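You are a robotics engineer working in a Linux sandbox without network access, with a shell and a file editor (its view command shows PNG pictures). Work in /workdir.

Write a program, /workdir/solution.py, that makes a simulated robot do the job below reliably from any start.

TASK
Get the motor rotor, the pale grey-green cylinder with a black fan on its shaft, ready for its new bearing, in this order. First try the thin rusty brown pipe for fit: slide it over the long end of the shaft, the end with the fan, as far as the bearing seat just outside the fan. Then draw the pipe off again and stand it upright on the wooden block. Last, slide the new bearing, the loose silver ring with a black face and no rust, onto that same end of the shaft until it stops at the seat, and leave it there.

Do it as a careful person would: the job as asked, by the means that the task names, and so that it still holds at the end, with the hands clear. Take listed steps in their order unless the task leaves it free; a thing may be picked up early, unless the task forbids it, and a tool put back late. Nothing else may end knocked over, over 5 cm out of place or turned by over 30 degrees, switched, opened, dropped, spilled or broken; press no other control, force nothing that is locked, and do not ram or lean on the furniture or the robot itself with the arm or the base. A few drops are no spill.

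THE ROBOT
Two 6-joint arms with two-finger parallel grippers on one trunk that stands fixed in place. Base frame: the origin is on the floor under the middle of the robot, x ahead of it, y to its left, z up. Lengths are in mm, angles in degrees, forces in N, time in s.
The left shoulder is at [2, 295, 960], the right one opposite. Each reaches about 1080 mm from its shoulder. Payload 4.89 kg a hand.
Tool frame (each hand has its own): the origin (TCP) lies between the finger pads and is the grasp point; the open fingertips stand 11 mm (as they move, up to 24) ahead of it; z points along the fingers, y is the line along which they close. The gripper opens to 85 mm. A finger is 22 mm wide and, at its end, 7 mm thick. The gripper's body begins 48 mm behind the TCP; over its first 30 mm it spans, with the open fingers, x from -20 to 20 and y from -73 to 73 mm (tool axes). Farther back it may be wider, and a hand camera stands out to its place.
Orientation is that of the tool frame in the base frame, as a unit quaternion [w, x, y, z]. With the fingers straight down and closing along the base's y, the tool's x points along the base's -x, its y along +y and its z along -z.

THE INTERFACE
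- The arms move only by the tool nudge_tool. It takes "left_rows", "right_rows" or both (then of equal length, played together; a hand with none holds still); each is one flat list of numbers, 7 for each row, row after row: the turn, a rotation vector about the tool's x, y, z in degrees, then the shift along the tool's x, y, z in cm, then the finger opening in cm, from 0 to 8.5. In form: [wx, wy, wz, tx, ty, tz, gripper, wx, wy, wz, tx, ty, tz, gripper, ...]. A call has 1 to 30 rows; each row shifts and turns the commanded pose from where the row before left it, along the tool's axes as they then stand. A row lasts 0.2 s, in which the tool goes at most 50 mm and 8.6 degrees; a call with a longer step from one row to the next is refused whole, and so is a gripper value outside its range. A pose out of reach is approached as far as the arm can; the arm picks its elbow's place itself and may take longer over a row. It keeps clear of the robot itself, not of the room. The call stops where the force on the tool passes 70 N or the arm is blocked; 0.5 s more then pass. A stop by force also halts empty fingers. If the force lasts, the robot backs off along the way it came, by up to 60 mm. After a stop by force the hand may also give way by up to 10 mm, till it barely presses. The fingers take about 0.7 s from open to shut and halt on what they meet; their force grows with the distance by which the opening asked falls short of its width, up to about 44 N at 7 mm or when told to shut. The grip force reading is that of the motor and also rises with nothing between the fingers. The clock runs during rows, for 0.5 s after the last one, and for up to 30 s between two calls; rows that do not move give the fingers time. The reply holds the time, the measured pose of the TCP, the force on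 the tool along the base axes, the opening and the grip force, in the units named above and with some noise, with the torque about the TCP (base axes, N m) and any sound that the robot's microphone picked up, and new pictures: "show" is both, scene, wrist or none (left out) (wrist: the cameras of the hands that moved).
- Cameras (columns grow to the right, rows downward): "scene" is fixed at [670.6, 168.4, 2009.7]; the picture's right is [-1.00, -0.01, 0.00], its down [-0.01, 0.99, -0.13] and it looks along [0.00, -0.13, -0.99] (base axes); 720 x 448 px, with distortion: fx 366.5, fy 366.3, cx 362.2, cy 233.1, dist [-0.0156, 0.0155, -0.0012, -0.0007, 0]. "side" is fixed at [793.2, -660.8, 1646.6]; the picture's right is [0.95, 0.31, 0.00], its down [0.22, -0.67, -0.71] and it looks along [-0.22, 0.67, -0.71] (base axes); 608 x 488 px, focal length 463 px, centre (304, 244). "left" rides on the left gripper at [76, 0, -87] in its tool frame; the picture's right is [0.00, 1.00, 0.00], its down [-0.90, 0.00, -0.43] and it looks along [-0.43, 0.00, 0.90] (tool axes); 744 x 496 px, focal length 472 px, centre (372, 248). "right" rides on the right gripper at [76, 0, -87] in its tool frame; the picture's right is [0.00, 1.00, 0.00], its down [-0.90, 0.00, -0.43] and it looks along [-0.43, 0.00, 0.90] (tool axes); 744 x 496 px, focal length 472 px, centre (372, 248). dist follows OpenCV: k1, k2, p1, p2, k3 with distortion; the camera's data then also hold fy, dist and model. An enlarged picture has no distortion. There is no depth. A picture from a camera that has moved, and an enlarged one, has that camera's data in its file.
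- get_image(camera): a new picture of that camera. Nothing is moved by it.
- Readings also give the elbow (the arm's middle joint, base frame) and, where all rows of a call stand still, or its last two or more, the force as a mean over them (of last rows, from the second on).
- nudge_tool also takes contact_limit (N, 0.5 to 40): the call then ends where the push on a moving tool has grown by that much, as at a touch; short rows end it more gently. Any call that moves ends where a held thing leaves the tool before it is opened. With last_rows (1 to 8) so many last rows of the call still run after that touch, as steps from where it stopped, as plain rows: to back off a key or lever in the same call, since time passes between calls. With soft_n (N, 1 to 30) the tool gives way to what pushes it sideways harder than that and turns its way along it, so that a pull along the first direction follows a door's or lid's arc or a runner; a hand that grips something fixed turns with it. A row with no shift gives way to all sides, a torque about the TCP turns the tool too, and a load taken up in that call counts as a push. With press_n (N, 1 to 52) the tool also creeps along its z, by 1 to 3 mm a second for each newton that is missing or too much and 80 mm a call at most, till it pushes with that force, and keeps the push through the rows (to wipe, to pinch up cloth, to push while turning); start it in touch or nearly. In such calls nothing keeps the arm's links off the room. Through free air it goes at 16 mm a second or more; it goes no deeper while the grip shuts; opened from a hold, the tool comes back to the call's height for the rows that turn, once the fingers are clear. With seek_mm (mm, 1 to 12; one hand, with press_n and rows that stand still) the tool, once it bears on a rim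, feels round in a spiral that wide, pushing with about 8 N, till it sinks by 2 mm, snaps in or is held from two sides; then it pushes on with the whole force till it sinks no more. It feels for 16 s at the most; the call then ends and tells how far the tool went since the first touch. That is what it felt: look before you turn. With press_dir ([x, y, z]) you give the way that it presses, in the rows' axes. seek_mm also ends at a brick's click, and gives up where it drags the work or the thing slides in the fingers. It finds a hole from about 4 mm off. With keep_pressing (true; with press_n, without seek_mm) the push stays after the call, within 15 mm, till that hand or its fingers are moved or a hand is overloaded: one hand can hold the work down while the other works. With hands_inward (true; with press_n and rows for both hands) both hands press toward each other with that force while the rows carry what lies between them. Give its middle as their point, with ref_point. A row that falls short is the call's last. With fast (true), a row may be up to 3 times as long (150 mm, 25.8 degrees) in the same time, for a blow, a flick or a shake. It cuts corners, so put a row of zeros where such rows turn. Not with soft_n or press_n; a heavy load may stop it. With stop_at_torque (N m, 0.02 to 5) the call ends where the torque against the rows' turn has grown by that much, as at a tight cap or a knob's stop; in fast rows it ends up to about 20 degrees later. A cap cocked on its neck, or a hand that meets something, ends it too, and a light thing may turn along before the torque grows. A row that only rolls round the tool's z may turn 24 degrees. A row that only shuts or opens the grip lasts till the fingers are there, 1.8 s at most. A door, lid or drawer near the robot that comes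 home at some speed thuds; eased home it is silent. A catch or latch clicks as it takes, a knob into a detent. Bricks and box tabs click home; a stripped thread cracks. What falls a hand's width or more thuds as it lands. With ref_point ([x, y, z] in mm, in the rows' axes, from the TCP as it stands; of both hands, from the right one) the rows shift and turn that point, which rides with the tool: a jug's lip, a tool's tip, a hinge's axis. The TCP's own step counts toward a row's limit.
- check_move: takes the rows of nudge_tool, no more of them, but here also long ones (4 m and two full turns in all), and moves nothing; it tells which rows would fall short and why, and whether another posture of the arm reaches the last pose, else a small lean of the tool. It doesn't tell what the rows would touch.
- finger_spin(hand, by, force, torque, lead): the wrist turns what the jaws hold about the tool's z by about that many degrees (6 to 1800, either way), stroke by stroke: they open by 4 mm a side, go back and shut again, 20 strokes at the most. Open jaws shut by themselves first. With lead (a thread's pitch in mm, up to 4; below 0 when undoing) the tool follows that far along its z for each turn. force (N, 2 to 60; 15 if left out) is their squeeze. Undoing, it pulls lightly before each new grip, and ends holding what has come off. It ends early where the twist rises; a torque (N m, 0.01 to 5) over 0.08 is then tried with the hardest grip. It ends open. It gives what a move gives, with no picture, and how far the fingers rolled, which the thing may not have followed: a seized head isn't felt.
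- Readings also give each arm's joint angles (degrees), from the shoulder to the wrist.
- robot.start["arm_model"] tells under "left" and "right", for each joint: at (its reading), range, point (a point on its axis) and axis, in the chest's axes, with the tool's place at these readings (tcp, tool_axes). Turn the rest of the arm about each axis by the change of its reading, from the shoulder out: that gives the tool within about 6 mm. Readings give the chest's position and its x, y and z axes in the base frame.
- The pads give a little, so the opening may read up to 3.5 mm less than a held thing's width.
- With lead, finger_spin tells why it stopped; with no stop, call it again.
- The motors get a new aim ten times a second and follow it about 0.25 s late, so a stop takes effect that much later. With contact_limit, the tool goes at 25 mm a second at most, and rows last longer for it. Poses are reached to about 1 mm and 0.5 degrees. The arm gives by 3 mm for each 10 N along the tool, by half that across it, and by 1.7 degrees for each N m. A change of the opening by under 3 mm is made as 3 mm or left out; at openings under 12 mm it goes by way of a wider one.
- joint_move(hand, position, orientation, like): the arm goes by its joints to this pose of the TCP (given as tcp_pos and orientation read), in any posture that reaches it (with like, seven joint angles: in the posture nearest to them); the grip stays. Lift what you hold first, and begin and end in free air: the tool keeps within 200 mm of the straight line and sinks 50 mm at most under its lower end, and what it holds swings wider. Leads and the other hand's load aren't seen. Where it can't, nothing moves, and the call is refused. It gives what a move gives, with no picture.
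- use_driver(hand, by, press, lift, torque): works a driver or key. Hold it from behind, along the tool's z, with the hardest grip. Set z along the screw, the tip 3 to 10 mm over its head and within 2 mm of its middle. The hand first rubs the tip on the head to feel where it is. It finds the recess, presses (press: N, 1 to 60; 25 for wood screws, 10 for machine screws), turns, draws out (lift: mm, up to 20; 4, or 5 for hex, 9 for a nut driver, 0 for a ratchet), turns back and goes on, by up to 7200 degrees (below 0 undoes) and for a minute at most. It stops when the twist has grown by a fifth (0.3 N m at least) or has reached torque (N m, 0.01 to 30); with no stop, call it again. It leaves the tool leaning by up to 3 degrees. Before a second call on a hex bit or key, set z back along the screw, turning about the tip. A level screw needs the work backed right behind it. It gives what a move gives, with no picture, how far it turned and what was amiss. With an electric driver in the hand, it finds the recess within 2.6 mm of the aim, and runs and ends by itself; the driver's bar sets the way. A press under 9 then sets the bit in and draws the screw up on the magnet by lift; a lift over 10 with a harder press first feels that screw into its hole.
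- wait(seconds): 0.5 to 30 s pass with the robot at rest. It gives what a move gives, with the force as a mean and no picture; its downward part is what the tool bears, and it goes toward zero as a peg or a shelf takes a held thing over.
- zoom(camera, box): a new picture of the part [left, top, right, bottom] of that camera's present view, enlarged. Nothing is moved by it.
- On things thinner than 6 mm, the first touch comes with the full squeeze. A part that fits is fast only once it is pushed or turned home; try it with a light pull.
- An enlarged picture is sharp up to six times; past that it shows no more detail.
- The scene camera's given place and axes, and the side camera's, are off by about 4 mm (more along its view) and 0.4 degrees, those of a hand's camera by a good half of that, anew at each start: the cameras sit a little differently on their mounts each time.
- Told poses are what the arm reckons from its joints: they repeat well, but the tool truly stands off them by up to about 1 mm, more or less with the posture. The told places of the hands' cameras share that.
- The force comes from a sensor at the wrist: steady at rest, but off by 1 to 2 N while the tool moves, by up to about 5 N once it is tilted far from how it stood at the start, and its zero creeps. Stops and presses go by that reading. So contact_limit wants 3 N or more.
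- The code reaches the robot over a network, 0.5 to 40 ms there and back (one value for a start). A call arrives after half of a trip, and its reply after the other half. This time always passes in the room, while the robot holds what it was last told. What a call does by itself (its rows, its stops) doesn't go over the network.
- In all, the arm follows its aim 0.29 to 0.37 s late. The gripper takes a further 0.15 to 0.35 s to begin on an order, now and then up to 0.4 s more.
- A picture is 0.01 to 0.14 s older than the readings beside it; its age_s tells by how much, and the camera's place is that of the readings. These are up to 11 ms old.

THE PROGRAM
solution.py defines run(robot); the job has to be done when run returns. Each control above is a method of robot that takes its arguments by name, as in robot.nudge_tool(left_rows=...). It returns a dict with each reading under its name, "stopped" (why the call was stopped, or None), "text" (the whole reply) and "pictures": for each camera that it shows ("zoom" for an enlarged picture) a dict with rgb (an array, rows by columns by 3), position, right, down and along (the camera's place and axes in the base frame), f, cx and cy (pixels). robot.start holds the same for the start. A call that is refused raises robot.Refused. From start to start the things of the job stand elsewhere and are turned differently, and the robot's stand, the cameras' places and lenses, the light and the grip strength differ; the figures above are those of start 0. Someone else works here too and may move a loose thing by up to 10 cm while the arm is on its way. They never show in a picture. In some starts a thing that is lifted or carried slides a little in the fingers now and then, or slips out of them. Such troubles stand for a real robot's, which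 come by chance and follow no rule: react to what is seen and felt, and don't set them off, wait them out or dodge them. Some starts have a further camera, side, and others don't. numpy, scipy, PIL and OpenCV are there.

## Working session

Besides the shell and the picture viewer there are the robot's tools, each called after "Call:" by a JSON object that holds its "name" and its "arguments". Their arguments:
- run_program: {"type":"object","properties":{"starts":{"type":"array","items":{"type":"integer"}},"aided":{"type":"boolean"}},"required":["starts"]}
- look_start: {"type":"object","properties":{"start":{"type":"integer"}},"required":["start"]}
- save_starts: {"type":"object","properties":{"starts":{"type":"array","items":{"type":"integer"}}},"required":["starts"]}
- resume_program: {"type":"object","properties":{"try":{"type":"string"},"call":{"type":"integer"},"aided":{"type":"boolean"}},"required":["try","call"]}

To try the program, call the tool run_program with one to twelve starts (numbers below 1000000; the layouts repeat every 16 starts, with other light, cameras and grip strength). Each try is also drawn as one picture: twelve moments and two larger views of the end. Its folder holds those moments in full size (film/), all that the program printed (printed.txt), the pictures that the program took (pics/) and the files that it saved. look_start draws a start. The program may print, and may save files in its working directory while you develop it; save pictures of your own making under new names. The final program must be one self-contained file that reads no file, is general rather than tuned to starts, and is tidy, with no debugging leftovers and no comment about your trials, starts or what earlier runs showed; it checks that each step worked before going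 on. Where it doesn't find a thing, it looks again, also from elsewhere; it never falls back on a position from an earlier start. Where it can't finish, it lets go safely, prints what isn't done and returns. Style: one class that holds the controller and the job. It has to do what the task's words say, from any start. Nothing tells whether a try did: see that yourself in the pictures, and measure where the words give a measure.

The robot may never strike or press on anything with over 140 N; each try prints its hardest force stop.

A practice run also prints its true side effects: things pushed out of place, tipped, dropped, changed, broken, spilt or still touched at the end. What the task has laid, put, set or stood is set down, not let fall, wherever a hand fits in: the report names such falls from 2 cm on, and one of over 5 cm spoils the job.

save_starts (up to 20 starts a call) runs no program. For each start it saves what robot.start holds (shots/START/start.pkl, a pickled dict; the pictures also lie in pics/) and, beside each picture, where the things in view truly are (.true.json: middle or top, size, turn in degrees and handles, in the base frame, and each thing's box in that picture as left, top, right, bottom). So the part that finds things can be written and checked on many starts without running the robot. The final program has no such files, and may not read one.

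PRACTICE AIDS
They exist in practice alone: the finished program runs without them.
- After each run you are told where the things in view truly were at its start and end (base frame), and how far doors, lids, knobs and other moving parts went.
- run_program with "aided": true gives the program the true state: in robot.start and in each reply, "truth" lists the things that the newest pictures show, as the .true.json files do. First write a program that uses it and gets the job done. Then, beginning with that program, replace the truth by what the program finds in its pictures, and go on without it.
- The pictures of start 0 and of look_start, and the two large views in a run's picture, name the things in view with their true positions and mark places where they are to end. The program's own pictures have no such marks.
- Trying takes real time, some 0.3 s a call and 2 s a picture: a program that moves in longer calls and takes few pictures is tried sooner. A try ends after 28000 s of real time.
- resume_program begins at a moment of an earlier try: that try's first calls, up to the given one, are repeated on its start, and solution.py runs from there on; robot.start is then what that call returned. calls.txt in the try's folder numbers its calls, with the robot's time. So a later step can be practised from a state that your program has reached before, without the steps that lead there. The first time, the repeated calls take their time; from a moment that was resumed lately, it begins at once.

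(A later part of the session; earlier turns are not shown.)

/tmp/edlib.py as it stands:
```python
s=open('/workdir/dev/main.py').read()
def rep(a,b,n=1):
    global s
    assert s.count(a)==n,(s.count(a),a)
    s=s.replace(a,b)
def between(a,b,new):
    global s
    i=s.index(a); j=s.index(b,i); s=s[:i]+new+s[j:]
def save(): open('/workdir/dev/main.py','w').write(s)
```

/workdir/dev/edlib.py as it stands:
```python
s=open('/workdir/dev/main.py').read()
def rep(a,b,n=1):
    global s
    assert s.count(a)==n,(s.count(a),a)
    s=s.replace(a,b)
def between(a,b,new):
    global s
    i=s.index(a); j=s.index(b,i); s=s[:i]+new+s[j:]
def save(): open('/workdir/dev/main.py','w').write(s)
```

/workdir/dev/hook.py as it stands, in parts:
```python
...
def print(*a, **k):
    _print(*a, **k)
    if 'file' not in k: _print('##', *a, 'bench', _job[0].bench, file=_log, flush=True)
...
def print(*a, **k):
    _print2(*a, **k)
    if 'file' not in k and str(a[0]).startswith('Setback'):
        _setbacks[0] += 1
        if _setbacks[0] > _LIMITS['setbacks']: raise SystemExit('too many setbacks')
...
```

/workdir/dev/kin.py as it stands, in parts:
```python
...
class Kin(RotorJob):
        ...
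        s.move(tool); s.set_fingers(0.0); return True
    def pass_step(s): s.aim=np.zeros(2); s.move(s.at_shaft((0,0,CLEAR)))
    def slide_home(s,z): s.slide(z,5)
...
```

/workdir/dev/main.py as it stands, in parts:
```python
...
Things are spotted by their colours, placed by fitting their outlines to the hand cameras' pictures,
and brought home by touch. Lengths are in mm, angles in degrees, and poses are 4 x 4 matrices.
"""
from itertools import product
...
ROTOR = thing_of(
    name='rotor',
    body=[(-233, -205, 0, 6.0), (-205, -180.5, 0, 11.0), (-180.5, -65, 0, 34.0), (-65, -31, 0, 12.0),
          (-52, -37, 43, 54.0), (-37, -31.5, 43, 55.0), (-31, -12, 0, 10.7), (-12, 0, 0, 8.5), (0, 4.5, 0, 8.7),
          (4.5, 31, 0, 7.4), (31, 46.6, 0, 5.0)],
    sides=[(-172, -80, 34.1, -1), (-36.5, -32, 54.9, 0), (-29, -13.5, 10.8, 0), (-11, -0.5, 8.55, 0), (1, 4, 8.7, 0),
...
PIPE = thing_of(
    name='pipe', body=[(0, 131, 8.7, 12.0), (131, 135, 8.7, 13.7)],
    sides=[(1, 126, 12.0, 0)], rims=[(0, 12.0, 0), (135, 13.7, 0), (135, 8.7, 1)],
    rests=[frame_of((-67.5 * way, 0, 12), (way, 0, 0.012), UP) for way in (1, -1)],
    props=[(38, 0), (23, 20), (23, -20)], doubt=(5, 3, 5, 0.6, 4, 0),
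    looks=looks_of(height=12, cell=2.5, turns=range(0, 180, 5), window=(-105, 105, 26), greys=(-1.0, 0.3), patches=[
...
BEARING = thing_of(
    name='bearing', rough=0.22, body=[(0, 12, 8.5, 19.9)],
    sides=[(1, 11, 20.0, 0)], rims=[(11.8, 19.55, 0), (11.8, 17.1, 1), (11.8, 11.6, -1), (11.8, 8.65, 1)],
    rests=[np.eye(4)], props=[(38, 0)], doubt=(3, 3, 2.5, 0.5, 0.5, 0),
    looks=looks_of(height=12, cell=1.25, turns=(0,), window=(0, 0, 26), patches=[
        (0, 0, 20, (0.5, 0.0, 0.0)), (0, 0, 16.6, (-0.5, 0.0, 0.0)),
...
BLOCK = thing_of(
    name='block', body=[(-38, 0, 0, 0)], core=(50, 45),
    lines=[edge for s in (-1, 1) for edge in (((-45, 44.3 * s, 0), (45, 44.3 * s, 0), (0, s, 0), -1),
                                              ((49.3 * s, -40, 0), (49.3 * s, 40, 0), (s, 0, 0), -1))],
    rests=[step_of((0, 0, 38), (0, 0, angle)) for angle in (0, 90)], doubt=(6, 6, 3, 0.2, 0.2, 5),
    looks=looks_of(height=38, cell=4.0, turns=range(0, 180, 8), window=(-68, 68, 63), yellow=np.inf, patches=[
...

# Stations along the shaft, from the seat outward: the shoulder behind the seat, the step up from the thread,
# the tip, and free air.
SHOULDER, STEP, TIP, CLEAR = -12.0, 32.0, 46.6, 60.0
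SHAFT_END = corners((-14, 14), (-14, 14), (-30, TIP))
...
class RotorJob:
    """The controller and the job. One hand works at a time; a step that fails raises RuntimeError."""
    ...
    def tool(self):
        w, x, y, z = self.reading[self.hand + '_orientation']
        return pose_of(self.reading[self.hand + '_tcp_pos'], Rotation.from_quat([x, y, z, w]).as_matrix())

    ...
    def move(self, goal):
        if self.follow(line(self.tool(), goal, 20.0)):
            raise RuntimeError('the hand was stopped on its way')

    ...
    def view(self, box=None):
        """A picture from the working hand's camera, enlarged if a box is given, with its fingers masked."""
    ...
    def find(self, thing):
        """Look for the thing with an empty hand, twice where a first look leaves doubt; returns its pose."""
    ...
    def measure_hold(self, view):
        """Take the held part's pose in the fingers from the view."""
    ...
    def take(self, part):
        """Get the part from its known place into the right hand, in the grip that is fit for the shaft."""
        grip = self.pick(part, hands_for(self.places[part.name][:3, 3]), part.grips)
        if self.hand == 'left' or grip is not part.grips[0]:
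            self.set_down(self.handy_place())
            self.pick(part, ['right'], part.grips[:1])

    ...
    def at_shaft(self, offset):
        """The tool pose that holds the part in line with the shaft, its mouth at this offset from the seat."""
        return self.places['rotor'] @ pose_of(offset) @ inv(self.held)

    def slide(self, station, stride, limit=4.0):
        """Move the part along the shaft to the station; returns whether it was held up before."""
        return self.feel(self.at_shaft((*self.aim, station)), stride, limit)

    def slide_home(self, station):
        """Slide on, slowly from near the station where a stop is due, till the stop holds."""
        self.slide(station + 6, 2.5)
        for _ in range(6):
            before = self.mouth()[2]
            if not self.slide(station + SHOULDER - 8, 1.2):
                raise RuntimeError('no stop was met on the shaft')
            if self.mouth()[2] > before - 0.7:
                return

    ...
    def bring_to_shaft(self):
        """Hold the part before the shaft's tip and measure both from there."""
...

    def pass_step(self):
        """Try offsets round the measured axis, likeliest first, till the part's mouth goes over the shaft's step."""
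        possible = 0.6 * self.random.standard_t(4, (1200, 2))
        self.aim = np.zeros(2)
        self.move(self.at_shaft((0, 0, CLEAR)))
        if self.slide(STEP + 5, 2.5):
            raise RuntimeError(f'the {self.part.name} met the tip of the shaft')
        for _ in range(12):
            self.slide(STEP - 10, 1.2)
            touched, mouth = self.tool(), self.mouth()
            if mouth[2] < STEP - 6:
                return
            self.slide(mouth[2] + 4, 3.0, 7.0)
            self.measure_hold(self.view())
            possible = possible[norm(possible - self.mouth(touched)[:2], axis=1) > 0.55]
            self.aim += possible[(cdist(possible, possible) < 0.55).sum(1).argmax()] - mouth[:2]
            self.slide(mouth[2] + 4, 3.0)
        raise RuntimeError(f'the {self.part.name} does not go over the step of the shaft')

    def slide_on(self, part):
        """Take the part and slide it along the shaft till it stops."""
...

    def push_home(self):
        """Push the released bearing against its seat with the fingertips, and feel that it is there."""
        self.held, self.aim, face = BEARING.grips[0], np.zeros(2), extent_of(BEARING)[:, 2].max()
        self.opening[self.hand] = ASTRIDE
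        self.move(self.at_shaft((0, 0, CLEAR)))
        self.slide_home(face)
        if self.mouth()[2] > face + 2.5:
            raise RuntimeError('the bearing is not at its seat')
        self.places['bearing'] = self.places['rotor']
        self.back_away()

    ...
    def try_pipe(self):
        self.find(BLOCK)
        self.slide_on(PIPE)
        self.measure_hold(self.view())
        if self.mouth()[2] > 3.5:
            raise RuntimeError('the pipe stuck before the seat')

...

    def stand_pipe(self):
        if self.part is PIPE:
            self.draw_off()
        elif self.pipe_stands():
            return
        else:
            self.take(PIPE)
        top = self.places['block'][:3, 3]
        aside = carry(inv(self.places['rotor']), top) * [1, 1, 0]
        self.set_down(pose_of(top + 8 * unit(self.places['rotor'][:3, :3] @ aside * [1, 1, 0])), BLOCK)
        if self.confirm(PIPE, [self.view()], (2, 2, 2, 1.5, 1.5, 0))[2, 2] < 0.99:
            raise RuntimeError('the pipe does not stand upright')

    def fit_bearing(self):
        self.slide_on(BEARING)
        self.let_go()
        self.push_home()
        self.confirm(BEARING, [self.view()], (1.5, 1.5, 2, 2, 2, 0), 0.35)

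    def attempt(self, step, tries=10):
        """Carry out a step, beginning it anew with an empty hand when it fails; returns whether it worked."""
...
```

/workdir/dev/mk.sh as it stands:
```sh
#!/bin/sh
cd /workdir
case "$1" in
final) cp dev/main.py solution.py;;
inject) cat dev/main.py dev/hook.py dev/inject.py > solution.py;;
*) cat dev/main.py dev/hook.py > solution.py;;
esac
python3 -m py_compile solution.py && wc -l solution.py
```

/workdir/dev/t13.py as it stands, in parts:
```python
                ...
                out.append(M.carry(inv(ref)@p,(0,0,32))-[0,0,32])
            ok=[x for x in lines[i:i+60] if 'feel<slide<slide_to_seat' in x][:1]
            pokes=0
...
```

```bash
cd /workdir/dev; cat > e4.py <<'EOF'
from edlib import *
between('''    def pass_step(self):''','''    def push_home(self):''','''    def pass_step(self, station, clearance, tries):
        """Try offsets round the aim, likeliest first; returns whether the part went over the step at the station."""
        possible = self.aim + 0.6 * self.random.standard_t(4, (1200, 2))
        for _ in range(tries):
            self.slide(station - 10, 1.2)
            touched, mouth = self.tool(), self.mouth()
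            if mouth[2] < station - 6:
                return True
            self.slide(mouth[2] + 4, 3.0, 7.0)
            self.measure_hold(self.view())
            possible = possible[norm(possible - self.mouth(touched)[:2], axis=1) > clearance]
            self.aim += possible[(cdist(possible, possible) < clearance).sum(1).argmax()] - mouth[:2]
            self.slide(mouth[2] + 4, 3.0)
        return False

    def put_on_shaft(self, part):
        """Take the part and slip it over the shaft's tip and the step behind the thread."""
        self.find(ROTOR)
        self.find(part)
        self.take(part)
        self.bring_to_shaft()
        self.aim = np.zeros(2)
        self.move(self.at_shaft((0, 0, CLEAR)))
        if self.slide(STEP + 5, 2.5):
            raise RuntimeError(f'the {part.name} met the tip of the shaft')
        if not self.pass_step(STEP, 0.55, 12):
            raise RuntimeError(f'the {part.name} does not go over the step of the shaft')

''')
rep('''        self.slide_on(PIPE)
''','''        self.put_on_shaft(PIPE)
        self.slide(SEAT + 6, 2.5)
        self.slide_home(SHOULDER if self.pass_step(SEAT, 0.3, 8) else SEAT)
''')
rep('''        if self.mouth()[2] > 3.5:
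''','''        if self.mouth()[2] > SEAT + 3.5:
''')
rep('''        self.slide_on(BEARING)
''','''        self.put_on_shaft(BEARING)
        self.slide_home(SEAT)
''')
rep('''# Stations along the shaft, from the seat outward: the shoulder behind the seat, the step up from the thread,
# the tip, and free air.
SHOULDER, STEP, TIP, CLEAR = -12.0, 32.0, 46.6, 60.0''','''# Stations along the shaft, going outward: the shoulder behind the seat, the seat's edge, the step up from the thread,
# the tip, and free air.
SHOULDER, SEAT, STEP, TIP, CLEAR = -12.0, 0.0, 32.0, 46.6, 60.0''')
rep('''        self.slide(station + 6, 2.5)
        for _ in range(6):
''','''        self.slide(min(station + 6, self.mouth()[2]), 2.5)
        for _ in range(6):
''')
save()
k=open('kin.py').read()
k=k.replace("def pass_step(s): s.aim=np.zeros(2); s.move(s.at_shaft((0,0,CLEAR)))","def pass_step(s,*a): return True")
open('kin.py','w').write(k)
EOF
python3 e4.py; awk 'length>120' main.py; grep -n "slide_on" main.py hook.py inject.py; OMP_NUM_THREADS=1 python3 kin.py 0 | cut -c1-100; ./mk.sh; cat >> ../solution.py <<'EOF'
def run(robot):
    job = RotorJob(robot)
    for step in (job.survey, job.try_pipe, job.stand_pipe):
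        print(step.__name__, job.attempt(step))
EOF
python3 -m py_compile ../solution.py
```

```text
0 ok t=145 pr n=110 high=43 top=93 from=[696.   1.] | bl n=56 high=0 top=45 from=[799. 443.] | br n=
1320 solution.py
```

Call:
{"name": "run_program", "arguments": {"starts": [102,103,105,106,38,40,43], "aided": true}}

```text
start 102: the program ran to its end; ended at 117 s after 59 calls; force stops 0; side effects: none; picture: runs/023_start102/film.png
truly, at the start (base frame, mm): steel drift pipe middle [696.0, -117.0, 873.0], turned 0.0 degrees; front bearing seat top [840.0, -235.0, 922.0], turned -90.0 degrees; hardwood block top [740.0, -350.0, 898.0], turned -90.0 degrees; new bearing middle [735.0, 225.0, 866.0], turned 4.0 degrees; hardwood block middle [740.0, -350.0, 879.0], turned -90.0 degrees
truly, at the end (base frame, mm): steel drift pipe middle [730.0, -350.0, 965.0], turned -36.0 degrees; front bearing seat top [840.0, -235.0, 922.0], turned -90.0 degrees; hardwood block top [740.0, -350.0, 898.0], turned -90.0 degrees; new bearing middle [735.0, 225.0, 866.0], turned 4.0 degrees; hardwood block middle [740.0, -350.0, 879.0], turned -90.0 degrees; motor rotor middle [840.0, -145.0, 907.0], turned -90.0 degrees; housing screw middle [865.0, -590.0, 864.0], turned -10.0 degrees; pump seal plate middle [1028.0, -195.0, 894.0], turned -105.0 degrees; housing screw middle [873.0, -625.0, 864.0], turned -1.0 degrees; housing screw middle [865.0, -660.0, 864.0], turned 8.0 degrees; chrome cap nut middle [1057.0, -108.0, 868.0], turned -80.0 degrees; flange nut middle [1051.0, -96.0, 863.0], turned -90.0 degrees
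truly, parts that move: upper puller jaw turns from -6 (shut) to 28 (open) degrees: 21 at the start, 21 to 21 on the way, 21 at the end; front puller jaw turns from -6 (shut) to 28 (open) degrees: -0.3 at the start, -0.3 to -0.3 on the way, -0.3 at the end; puller spindle slides from -60 (shut) to 2 (open) mm: 0 at the start, 0 to 0 on the way, 0 at the end; new bearing inner race turns from 0 (shut) to 360 (open) degrees: 0 at the start, 0 to 0 on the way, 0 at the end; puller screw turns from -14400 (shut) to 480 (open) degrees: -0 at the start, -0 to -0 on the way, -0 at the end
survey True
try_pipe True
stand_pipe True

start 103: the program ran to its end; ended at 119 s after 60 calls; force stops 0; side effects: none; picture: runs/023_start103/film.png
truly, at the start (base frame, mm): steel drift pipe middle [646.0, -67.0, 873.0], turned 0.0 degrees; front bearing seat top [790.0, -185.0, 922.0], turned -90.0 degrees; hardwood block top [690.0, -300.0, 898.0], turned -90.0 degrees; new bearing middle [664.0, 268.0, 866.0], turned 21.0 degrees; hardwood block middle [690.0, -300.0, 879.0], turned -90.0 degrees; motor rotor middle [790.0, -95.0, 907.0], turned -90.0 degrees
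truly, at the end (base frame, mm): steel drift pipe middle [682.0, -301.0, 965.0], turned 113.0 degrees; front bearing seat top [790.0, -185.0, 922.0], turned -90.0 degrees; hardwood block top [690.0, -300.0, 898.0], turned -90.0 degrees; new bearing middle [664.0, 268.0, 866.0], turned 21.0 degrees; hardwood block middle [690.0, -300.0, 879.0], turned -90.0 degrees; housing screw middle [815.0, -540.0, 864.0], turned -10.0 degrees; housing screw middle [823.0, -575.0, 864.0], turned -1.0 degrees; housing screw middle [815.0, -610.0, 864.0], turned 8.0 degrees; motor rotor middle [790.0, -95.0, 907.0], turned -90.0 degrees; wire brush middle [900.0, -620.0, 880.0], turned -82.0 degrees; pump seal plate middle [978.0, -145.0, 894.0], turned -105.0 degrees; upper puller jaw middle [1093.0, -192.0, 936.0], turned to 21.0 degrees (shut -6.0, open 28.0)
truly, parts that move: upper puller jaw turns from -6 (shut) to 28 (open) degrees: 21 at the start, 21 to 21 on the way, 21 at the end; front puller jaw turns from -6 (shut) to 28 (open) degrees: -0.3 at the start, -0.3 to -0.3 on the way, -0.3 at the end; new bearing inner race turns from 0 (shut) to 360 (open) degrees: 0 at the start, 0 to 0 on the way, 0 at the end
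survey True
try_pipe True
stand_pipe True

start 105: the program ran to its end; ended at 133 s after 70 calls; force stops 0; side effects: none; picture: runs/023_start105/film.png
truly, at the start (base frame, mm): steel drift pipe middle [696.0, -67.0, 873.0], turned 0.0 degrees; front bearing seat top [840.0, -185.0, 922.0], turned -90.0 degrees; hardwood block top [740.0, -300.0, 898.0], turned -90.0 degrees; new bearing middle [698.0, 314.0, 866.0], turned -1.0 degrees; new bearing inner race middle [698.0, 314.0, 866.0], turned to 0.0 degrees (shut 0.0, open 360.0)
truly, at the end (base frame, mm): steel drift pipe middle [733.0, -302.0, 965.0], turned 113.0 degrees; front bearing seat top [840.0, -185.0, 922.0], turned -90.0 degrees; hardwood block top [740.0, -300.0, 898.0], turned -90.0 degrees; new bearing middle [698.0, 314.0, 866.0], turned -1.0 degrees; hardwood block middle [740.0, -300.0, 879.0], turned -90.0 degrees; motor rotor middle [840.0, -94.0, 907.0], turned -90.0 degrees; wire brush middle [950.0, -620.0, 880.0], turned -82.0 degrees; pump seal plate middle [1028.0, -145.0, 894.0], turned -105.0 degrees; pressure switch middle [1137.0, -315.0, 873.0], turned -92.0 degrees; puller screw middle [1143.0, -292.0, 897.0], turned to -0.0 degrees (shut -14400.0, open 480.0); motor cord middle [1154.0, -384.0, 896.0]; bearing puller middle [1143.0, -246.0, 903.0], turned -90.0 degrees; front puller jaw middle [1117.0, -193.0, 873.0], turned to -0.3 degrees (shut -6.0, open 28.0); upper puller jaw middle [1143.0, -192.0, 936.0], turned to 21.0 degrees (shut -6.0, open 28.0)
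truly, parts that move: new bearing inner race turns from 0 (shut) to 360 (open) degrees: 0 at the start, 0 to 0 on the way, 0 at the end; upper puller jaw turns from -6 (shut) to 28 (open) degrees: 21 at the start, 21 to 21 on the way, 21 at the end; front puller jaw turns from -6 (shut) to 28 (open) degrees: -0.3 at the start, -0.3 to -0.3 on the way, -0.3 at the end; puller spindle slides from -60 (shut) to 2 (open) mm: 0 at the start, 0 to 0 on the way, 0 at the end; puller screw turns from -14400 (shut) to 480 (open) degrees: -0 at the start, -0 to -0 on the way, -0 at the end
survey True
try_pipe True
stand_pipe True

start 106: the program ran to its end; ended at 163 s after 99 calls; force stops 0; side effects: none; picture: runs/023_start106/film.png
truly, at the start (base frame, mm): steel drift pipe middle [696.0, -17.0, 873.0], turned 0.0 degrees; front bearing seat top [840.0, -135.0, 922.0], turned -90.0 degrees; hardwood block top [740.0, -250.0, 898.0], turned -90.0 degrees; new bearing middle [702.0, 365.0, 866.0], turned -58.0 degrees
truly, at the end (base frame, mm): steel drift pipe middle [732.0, -251.0, 965.0], turned 114.0 degrees; front bearing seat top [840.0, -135.0, 922.0], turned -90.0 degrees; hardwood block top [740.0, -250.0, 898.0], turned -90.0 degrees; new bearing middle [702.0, 365.0, 866.0], turned -58.0 degrees; hardwood block middle [740.0, -250.0, 879.0], turned -90.0 degrees; housing screw middle [865.0, -490.0, 864.0], turned -10.0 degrees; housing screw middle [873.0, -525.0, 864.0], turned -1.0 degrees; housing screw middle [865.0, -560.0, 864.0], turned 8.0 degrees; motor rotor middle [840.0, -45.0, 907.0], turned -90.0 degrees; housing screw middle [873.0, -595.0, 864.0], turned 17.0 degrees; wire brush middle [950.0,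 -570.0, 880.0], turned -82.0 degrees; pump seal plate middle [1028.0, -95.0, 894.0], turned -105.0 degrees; pliers middle [778.0, -688.0, 868.0], turned -20.0 degrees; pressure switch middle [1136.0, -266.0, 873.0], turned -92.0 degrees; puller screw middle [1143.0, -242.0, 897.0], turned to -0.0 degrees (shut -14400.0, open 480.0); motor cord middle [1153.0, -334.0, 896.0]
truly, parts that move: upper puller jaw turns from -6 (shut) to 28 (open) degrees: 21 at the start, 21 to 21 on the way, 21 at the end; front puller jaw turns from -6 (shut) to 28 (open) degrees: -0.3 at the start, -0.3 to -0.3 on the way, -0.3 at the end; puller spindle slides from -60 (shut) to 2 (open) mm: 0 at the start, 0 to 0 on the way, 0 at the end; new bearing inner race turns from 0 (shut) to 360 (open) degrees: 0 at the start, 0 to 0 on the way, 0 at the end; puller screw turns from -14400 (shut) to 480 (open) degrees: -0 at the start, -0 to -0 on the way, -0 at the end
survey True
try_pipe True
stand_pipe True

start 38: the program ran to its end; ended at 130 s after 69 calls; force stops 0; side effects: none; picture: runs/023_start38/film.png
truly, at the start (base frame, mm): steel drift pipe middle [696.0, -117.0, 873.0], turned 0.0 degrees; front bearing seat top [840.0, -235.0, 922.0], turned -90.0 degrees; hardwood block top [740.0, -350.0, 898.0], turned -90.0 degrees; new bearing middle [735.0, 225.0, 866.0], turned 4.0 degrees; hardwood block middle [740.0, -350.0, 879.0], turned -90.0 degrees
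truly, at the end (base frame, mm): steel drift pipe middle [733.0, -351.0, 965.0], turned -37.0 degrees; front bearing seat top [840.0, -235.0, 922.0], turned -90.0 degrees; hardwood block top [740.0, -350.0, 898.0], turned -90.0 degrees; new bearing middle [735.0, 225.0, 866.0], turned 4.0 degrees; hardwood block middle [740.0, -350.0, 879.0], turned -90.0 degrees; motor rotor middle [840.0, -144.0, 907.0], turned -90.0 degrees; housing screw middle [865.0, -590.0, 864.0], turned -10.0 degrees; pump seal plate middle [1028.0, -195.0, 894.0], turned -105.0 degrees; housing screw middle [873.0, -625.0, 864.0], turned -1.0 degrees; housing screw middle [865.0, -660.0, 864.0], turned 8.0 degrees; earth lug middle [1062.0, -123.0, 866.0], turned -75.0 degrees; chrome cap nut middle [1057.0, -108.0, 868.0], turned -80.0 degrees; flange nut middle [1051.0, -96.0, 863.0], turned -90.0 degrees
truly, parts that move: upper puller jaw turns from -6 (shut) to 28 (open) degrees: 21 at the start, 21 to 21 on the way, 21 at the end; front puller jaw turns from -6 (shut) to 28 (open) degrees: -0.3 at the start, -0.3 to -0.3 on the way, -0.3 at the end; puller spindle slides from -60 (shut) to 2 (open) mm: 0 at the start, 0 to 0 on the way, 0 at the end; new bearing inner race turns from 0 (shut) to 360 (open) degrees: 0 at the start, 0 to 0 on the way, 0 at the end; puller screw turns from -14400 (shut) to 480 (open) degrees: -0 at the start, -0 to -0 on the way, -0 at the end
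survey True
try_pipe True
stand_pipe True

start 40: the program ran to its end; ended at 114 s after 59 calls; force stops 0; side effects: none; picture: runs/023_start40/film.png
truly, at the start (base frame, mm): steel drift pipe middle [746.0, -117.0, 873.0], turned 0.0 degrees; front bearing seat top [890.0, -235.0, 922.0], turned -90.0 degrees; hardwood block top [790.0, -350.0, 898.0], turned -90.0 degrees; new bearing middle [784.0, 487.0, 866.0], turned 144.0 degrees
truly, at the end (base frame, mm): steel drift pipe middle [781.0, -351.0, 965.0], turned -36.0 degrees; front bearing seat top [890.0, -235.0, 922.0], turned -90.0 degrees; hardwood block top [790.0, -350.0, 898.0], turned -90.0 degrees; new bearing middle [784.0, 487.0, 866.0], turned 144.0 degrees; hardwood block middle [790.0, -350.0, 879.0], turned -90.0 degrees; motor rotor middle [890.0, -144.0, 907.0], turned -90.0 degrees; housing screw middle [915.0, -590.0, 864.0], turned -10.0 degrees; pump seal plate middle [1078.0, -195.0, 894.0], turned -105.0 degrees; housing screw middle [923.0, -625.0, 864.0], turned -1.0 degrees; housing screw middle [915.0, -660.0, 864.0], turned 8.0 degrees
truly, parts that move: upper puller jaw turns from -6 (shut) to 28 (open) degrees: 21 at the start, 21 to 21 on the way, 21 at the end; front puller jaw turns from -6 (shut) to 28 (open) degrees: -0.3 at the start, -0.3 to -0.3 on the way, -0.3 at the end; puller spindle slides from -60 (shut) to 2 (open) mm: 0 at the start, 0 to 0 on the way, 0 at the end; ratchet lever turns from -25 (shut) to 25 (open) degrees: -25 at the start, -25 to -25 on the way, -25 at the end; puller screw turns from -14400 (shut) to 480 (open) degrees: -0 at the start, -0 to -0 on the way, -0 at the end
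survey True
try_pipe True
stand_pipe True

start 43: the program ran to its end; ended at 123 s after 60 calls; force stops 0; side effects: none; picture: runs/023_start43/film.png
truly, at the start (base frame, mm): steel drift pipe middle [696.0, -67.0, 873.0], turned 0.0 degrees; front bearing seat top [840.0, -185.0, 922.0], turned -90.0 degrees; hardwood block top [740.0, -300.0, 898.0], turned -90.0 degrees; new bearing middle [866.0, 291.0, 866.0], turned 74.0 degrees; hardwood block middle [740.0, -300.0, 879.0], turned -90.0 degrees
truly, at the end (base frame, mm): steel drift pipe middle [731.0, -300.0, 965.0], turned 115.0 degrees; front bearing seat top [840.0, -185.0, 922.0], turned -90.0 degrees; hardwood block top [740.0, -300.0, 898.0], turned -90.0 degrees; new bearing middle [866.0, 291.0, 866.0], turned 74.0 degrees; hardwood block middle [740.0, -300.0, 879.0], turned -90.0 degrees; housing screw middle [865.0, -540.0, 864.0], turned -10.0 degrees; housing screw middle [873.0, -575.0, 864.0], turned -1.0 degrees; housing screw middle [865.0, -610.0, 864.0], turned 8.0 degrees; motor rotor middle [840.0, -95.0, 907.0], turned -90.0 degrees; housing screw middle [873.0, -645.0, 864.0], turned 17.0 degrees; wire brush middle [950.0, -620.0, 880.0], turned -82.0 degrees; pump seal plate middle [1028.0, -145.0, 894.0], turned -105.0 degrees; pliers middle [778.0, -738.0, 868.0], turned -20.0 degrees
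truly, parts that move: upper puller jaw turns from -6 (shut) to 28 (open) degrees: 21 at the start, 21 to 21 on the way, 21 at the end; front puller jaw turns from -6 (shut) to 28 (open) degrees: -0.3 at the start, -0.3 to -0.3 on the way, -0.3 at the end; new bearing inner race turns from 0 (shut) to 360 (open) degrees: 0 at the start, 0 to 0 on the way, 0 at the end
survey True
try_pipe True
stand_pipe True
```

```bash
cd /workdir/runs; for s in 102 103 105 38 40 43; do echo -n "$s: "; grep "pass_step\|slide_home" 023_start$s/log.txt | grep STOP | sed 's/.*mouth//; s/STOP.*//; s/  */ /g' | tr -d '\n'; echo; done; grep "pass_step\|slide_home" 023_start106/log.txt | grep -v fit | sed 's/follow<//; s/ q=[^]]*]//; s/ at \[[^]]*\]//; s/STOP.*/STOP/; s/feel<slide<//; s/ w=2[0-9.]*//; s/  */ /g' | grep STOP | cut -c1-110
```

```text
102:  [ 0.39 0.52 -11.89]  [ 0.51 0.7 -11.93] 
103:  [ -0.19 0.01 -12.99]  [ -0.23 0.01 -12.95] 
105:  [ 0.62 0.27 -0.72]  [-0.76 -0.45 -0.6 ]  [ 0.45 0.79 -12.88]  [ 0.53 0.81 -12.96] 
38:  [0.16 0.7 0.32]  [-0.31 -0.97 0.4 ]  [ 0.24 0.15 -11.86]  [ 0.34 0.55 -11.9 ] 
40:  [ -0.06 -0.01 -12.59]  [ -0.01 -0.22 -12.63] 
43:  [ -0.35 0.14 -12.36]  [ -0.28 0.24 -12.38] 
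 84.9 r pass_step n=14 F=[-0.1, -0.1, -2.6] mouth [ 0.79 -0.13 -0.09] STOP
 90.6 r pass_step n=13 F=[0.7, 0.8, -3.4] mouth [-0.42 0.73 -0.55] STOP
 96.2 r pass_step n=12 F=[-0.2, 0.0, -2.5] mouth [-0.8 -0.76 0.18] STOP
 101.8 r pass_step n=13 F=[-0.3, -0.5, -2.1] mouth [ 0.52 -0.16 -0.25] STOP
 107.5 r pass_step n=13 F=[-0.2, 0.4, -3.1] mouth [ 0.13 -0.06 0.19] STOP
 113.2 r pass_step n=13 F=[1.0, -0.2, -2.9] mouth [-0.36 -0.33 -0.37] STOP
 118.9 r pass_step n=12 F=[0.2, -0.2, -3.0] mouth [-0.39 -0.39 0.11] STOP
 124.6 r pass_step n=12 F=[0.4, 0.0, -2.7] mouth [ 1.11 -0.33 -0. ] STOP
 131.2 r slide_home n=21 F=[0.2, 0.0, -2.9] mouth [ 0.19 -0.55 -0.3 ] STOP
 132.5 r slide_home n=17 F=[0.4, 0.1, -2.8] mouth [ 0.45 0.08 -0.22] STOP
```

```bash
cd /workdir/dev; cat > e5.py <<'EOF'
from edlib import *
rep("def pass_step(self, station, clearance, tries):","def pass_step(self, station, clearance):")
rep('''        for _ in range(tries):
            self.slide(station - 10, 1.2)''','''        for _ in range(12):
            self.slide(station - 10, 1.2)''')
rep("self.pass_step(STEP, 0.55, 12)","self.pass_step(STEP, 0.55)")
rep("self.pass_step(SEAT, 0.3, 8)","self.pass_step(SEAT, 0.3)")
rep('''and brought home by touch. Lengths are in mm, angles in degrees, and poses are 4 x 4 matrices.
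''','''and brought home by touch. A part that slips or is moved is looked for and taken again.
Lengths are in mm, angles in degrees, and poses are 4 x 4 matrices.
''')
rep('''        self.find(BLOCK)
        self.put_on_shaft(PIPE)
''','''        """Slide the pipe up to the seat, and over it as far as the shoulder if it goes without force."""
        self.find(BLOCK)
        self.put_on_shaft(PIPE)
''')
rep('''    def stand_pipe(self):
''','''    def stand_pipe(self):
        """Draw the pipe off and stand it on the block, unless it is seen standing there."""
''')
rep('''    def fit_bearing(self):
''','''    def fit_bearing(self):
        """Slide the bearing on till it stops, let go, and feel and see that it is at the seat."""
''')
save()
EOF
python3 e5.py; awk 'length>120' main.py; cp main.py main_v8.py; ./mk.sh final; OMP_NUM_THREADS=1 python3 kin.py 5 | cut -c1-60
python3 - <<'EOF'
import ast,re
src=open('/workdir/solution.py').read(); tree=ast.parse(src)
names=[n.name for n in ast.walk(tree) if isinstance(n,ast.FunctionDef)]+[t.id for n in tree.body if isinstance(n,ast.Assign) for tt in n.targets for t in ast.walk(tt) if isinstance(t,ast.Name)]
print('unused:',[n for n in names if len(re.findall(r'\b'+n+r'\b',src))<2])
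print('classes:',[n.name for n in ast.walk(tree) if isinstance(n,ast.ClassDef)], 'file io:',re.findall(r'open\(|pickle|truth|imread|imwrite',src))
EOF
grep -n "#" ../solution.py | grep -v "^[0-9]*:#   " | cut -c1-140 | sed -n 1,40p
```

```text
1262 solution.py
5 ok t=141 pr n=91 high=24 top=93 from=[746.  50.] | bl n=52
unused: ['__init__']
classes: ['RotorJob'] file io: []
21:# Poses
76:# The things of the job, each in a frame of its own with z along its axis.
155:# Stations along the shaft, going outward: the shoulder behind the seat, the seat's edge, the step up from the thread,
156:# the tip, and free air.
185:# The robot
190:REACH = (450, 1080, -650, 650)  # from x, to x, from y, to y
191:WIDE_OPEN, ASTRIDE, LEEWAY = 85.0, 28.0, 14.0  # finger openings, and how much wider they are than a part
233:    limits[2, 0], limits[4] = 20, (20, 160)  # away from the stretched elbow and the flat wrist
267:# Pictures
540:        self.part = None  # what the working hand holds
541:        self.held = None  # that part's pose in the tool frame
542:        self.aim = np.zeros(2)  # where that part is steered, across the shaft's measured axis
543:        self.places = {}  # each thing's pose as last known
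544:        self.sources = {}  # the tool's pose where each part was taken off the bench
545:        self.bumps = []  # points where the fingers met something unknown
550:    # Moving
727:    # Seeing
879:    # Taking and leaving
1082:    # Work on the shaft
1187:    # The job
```

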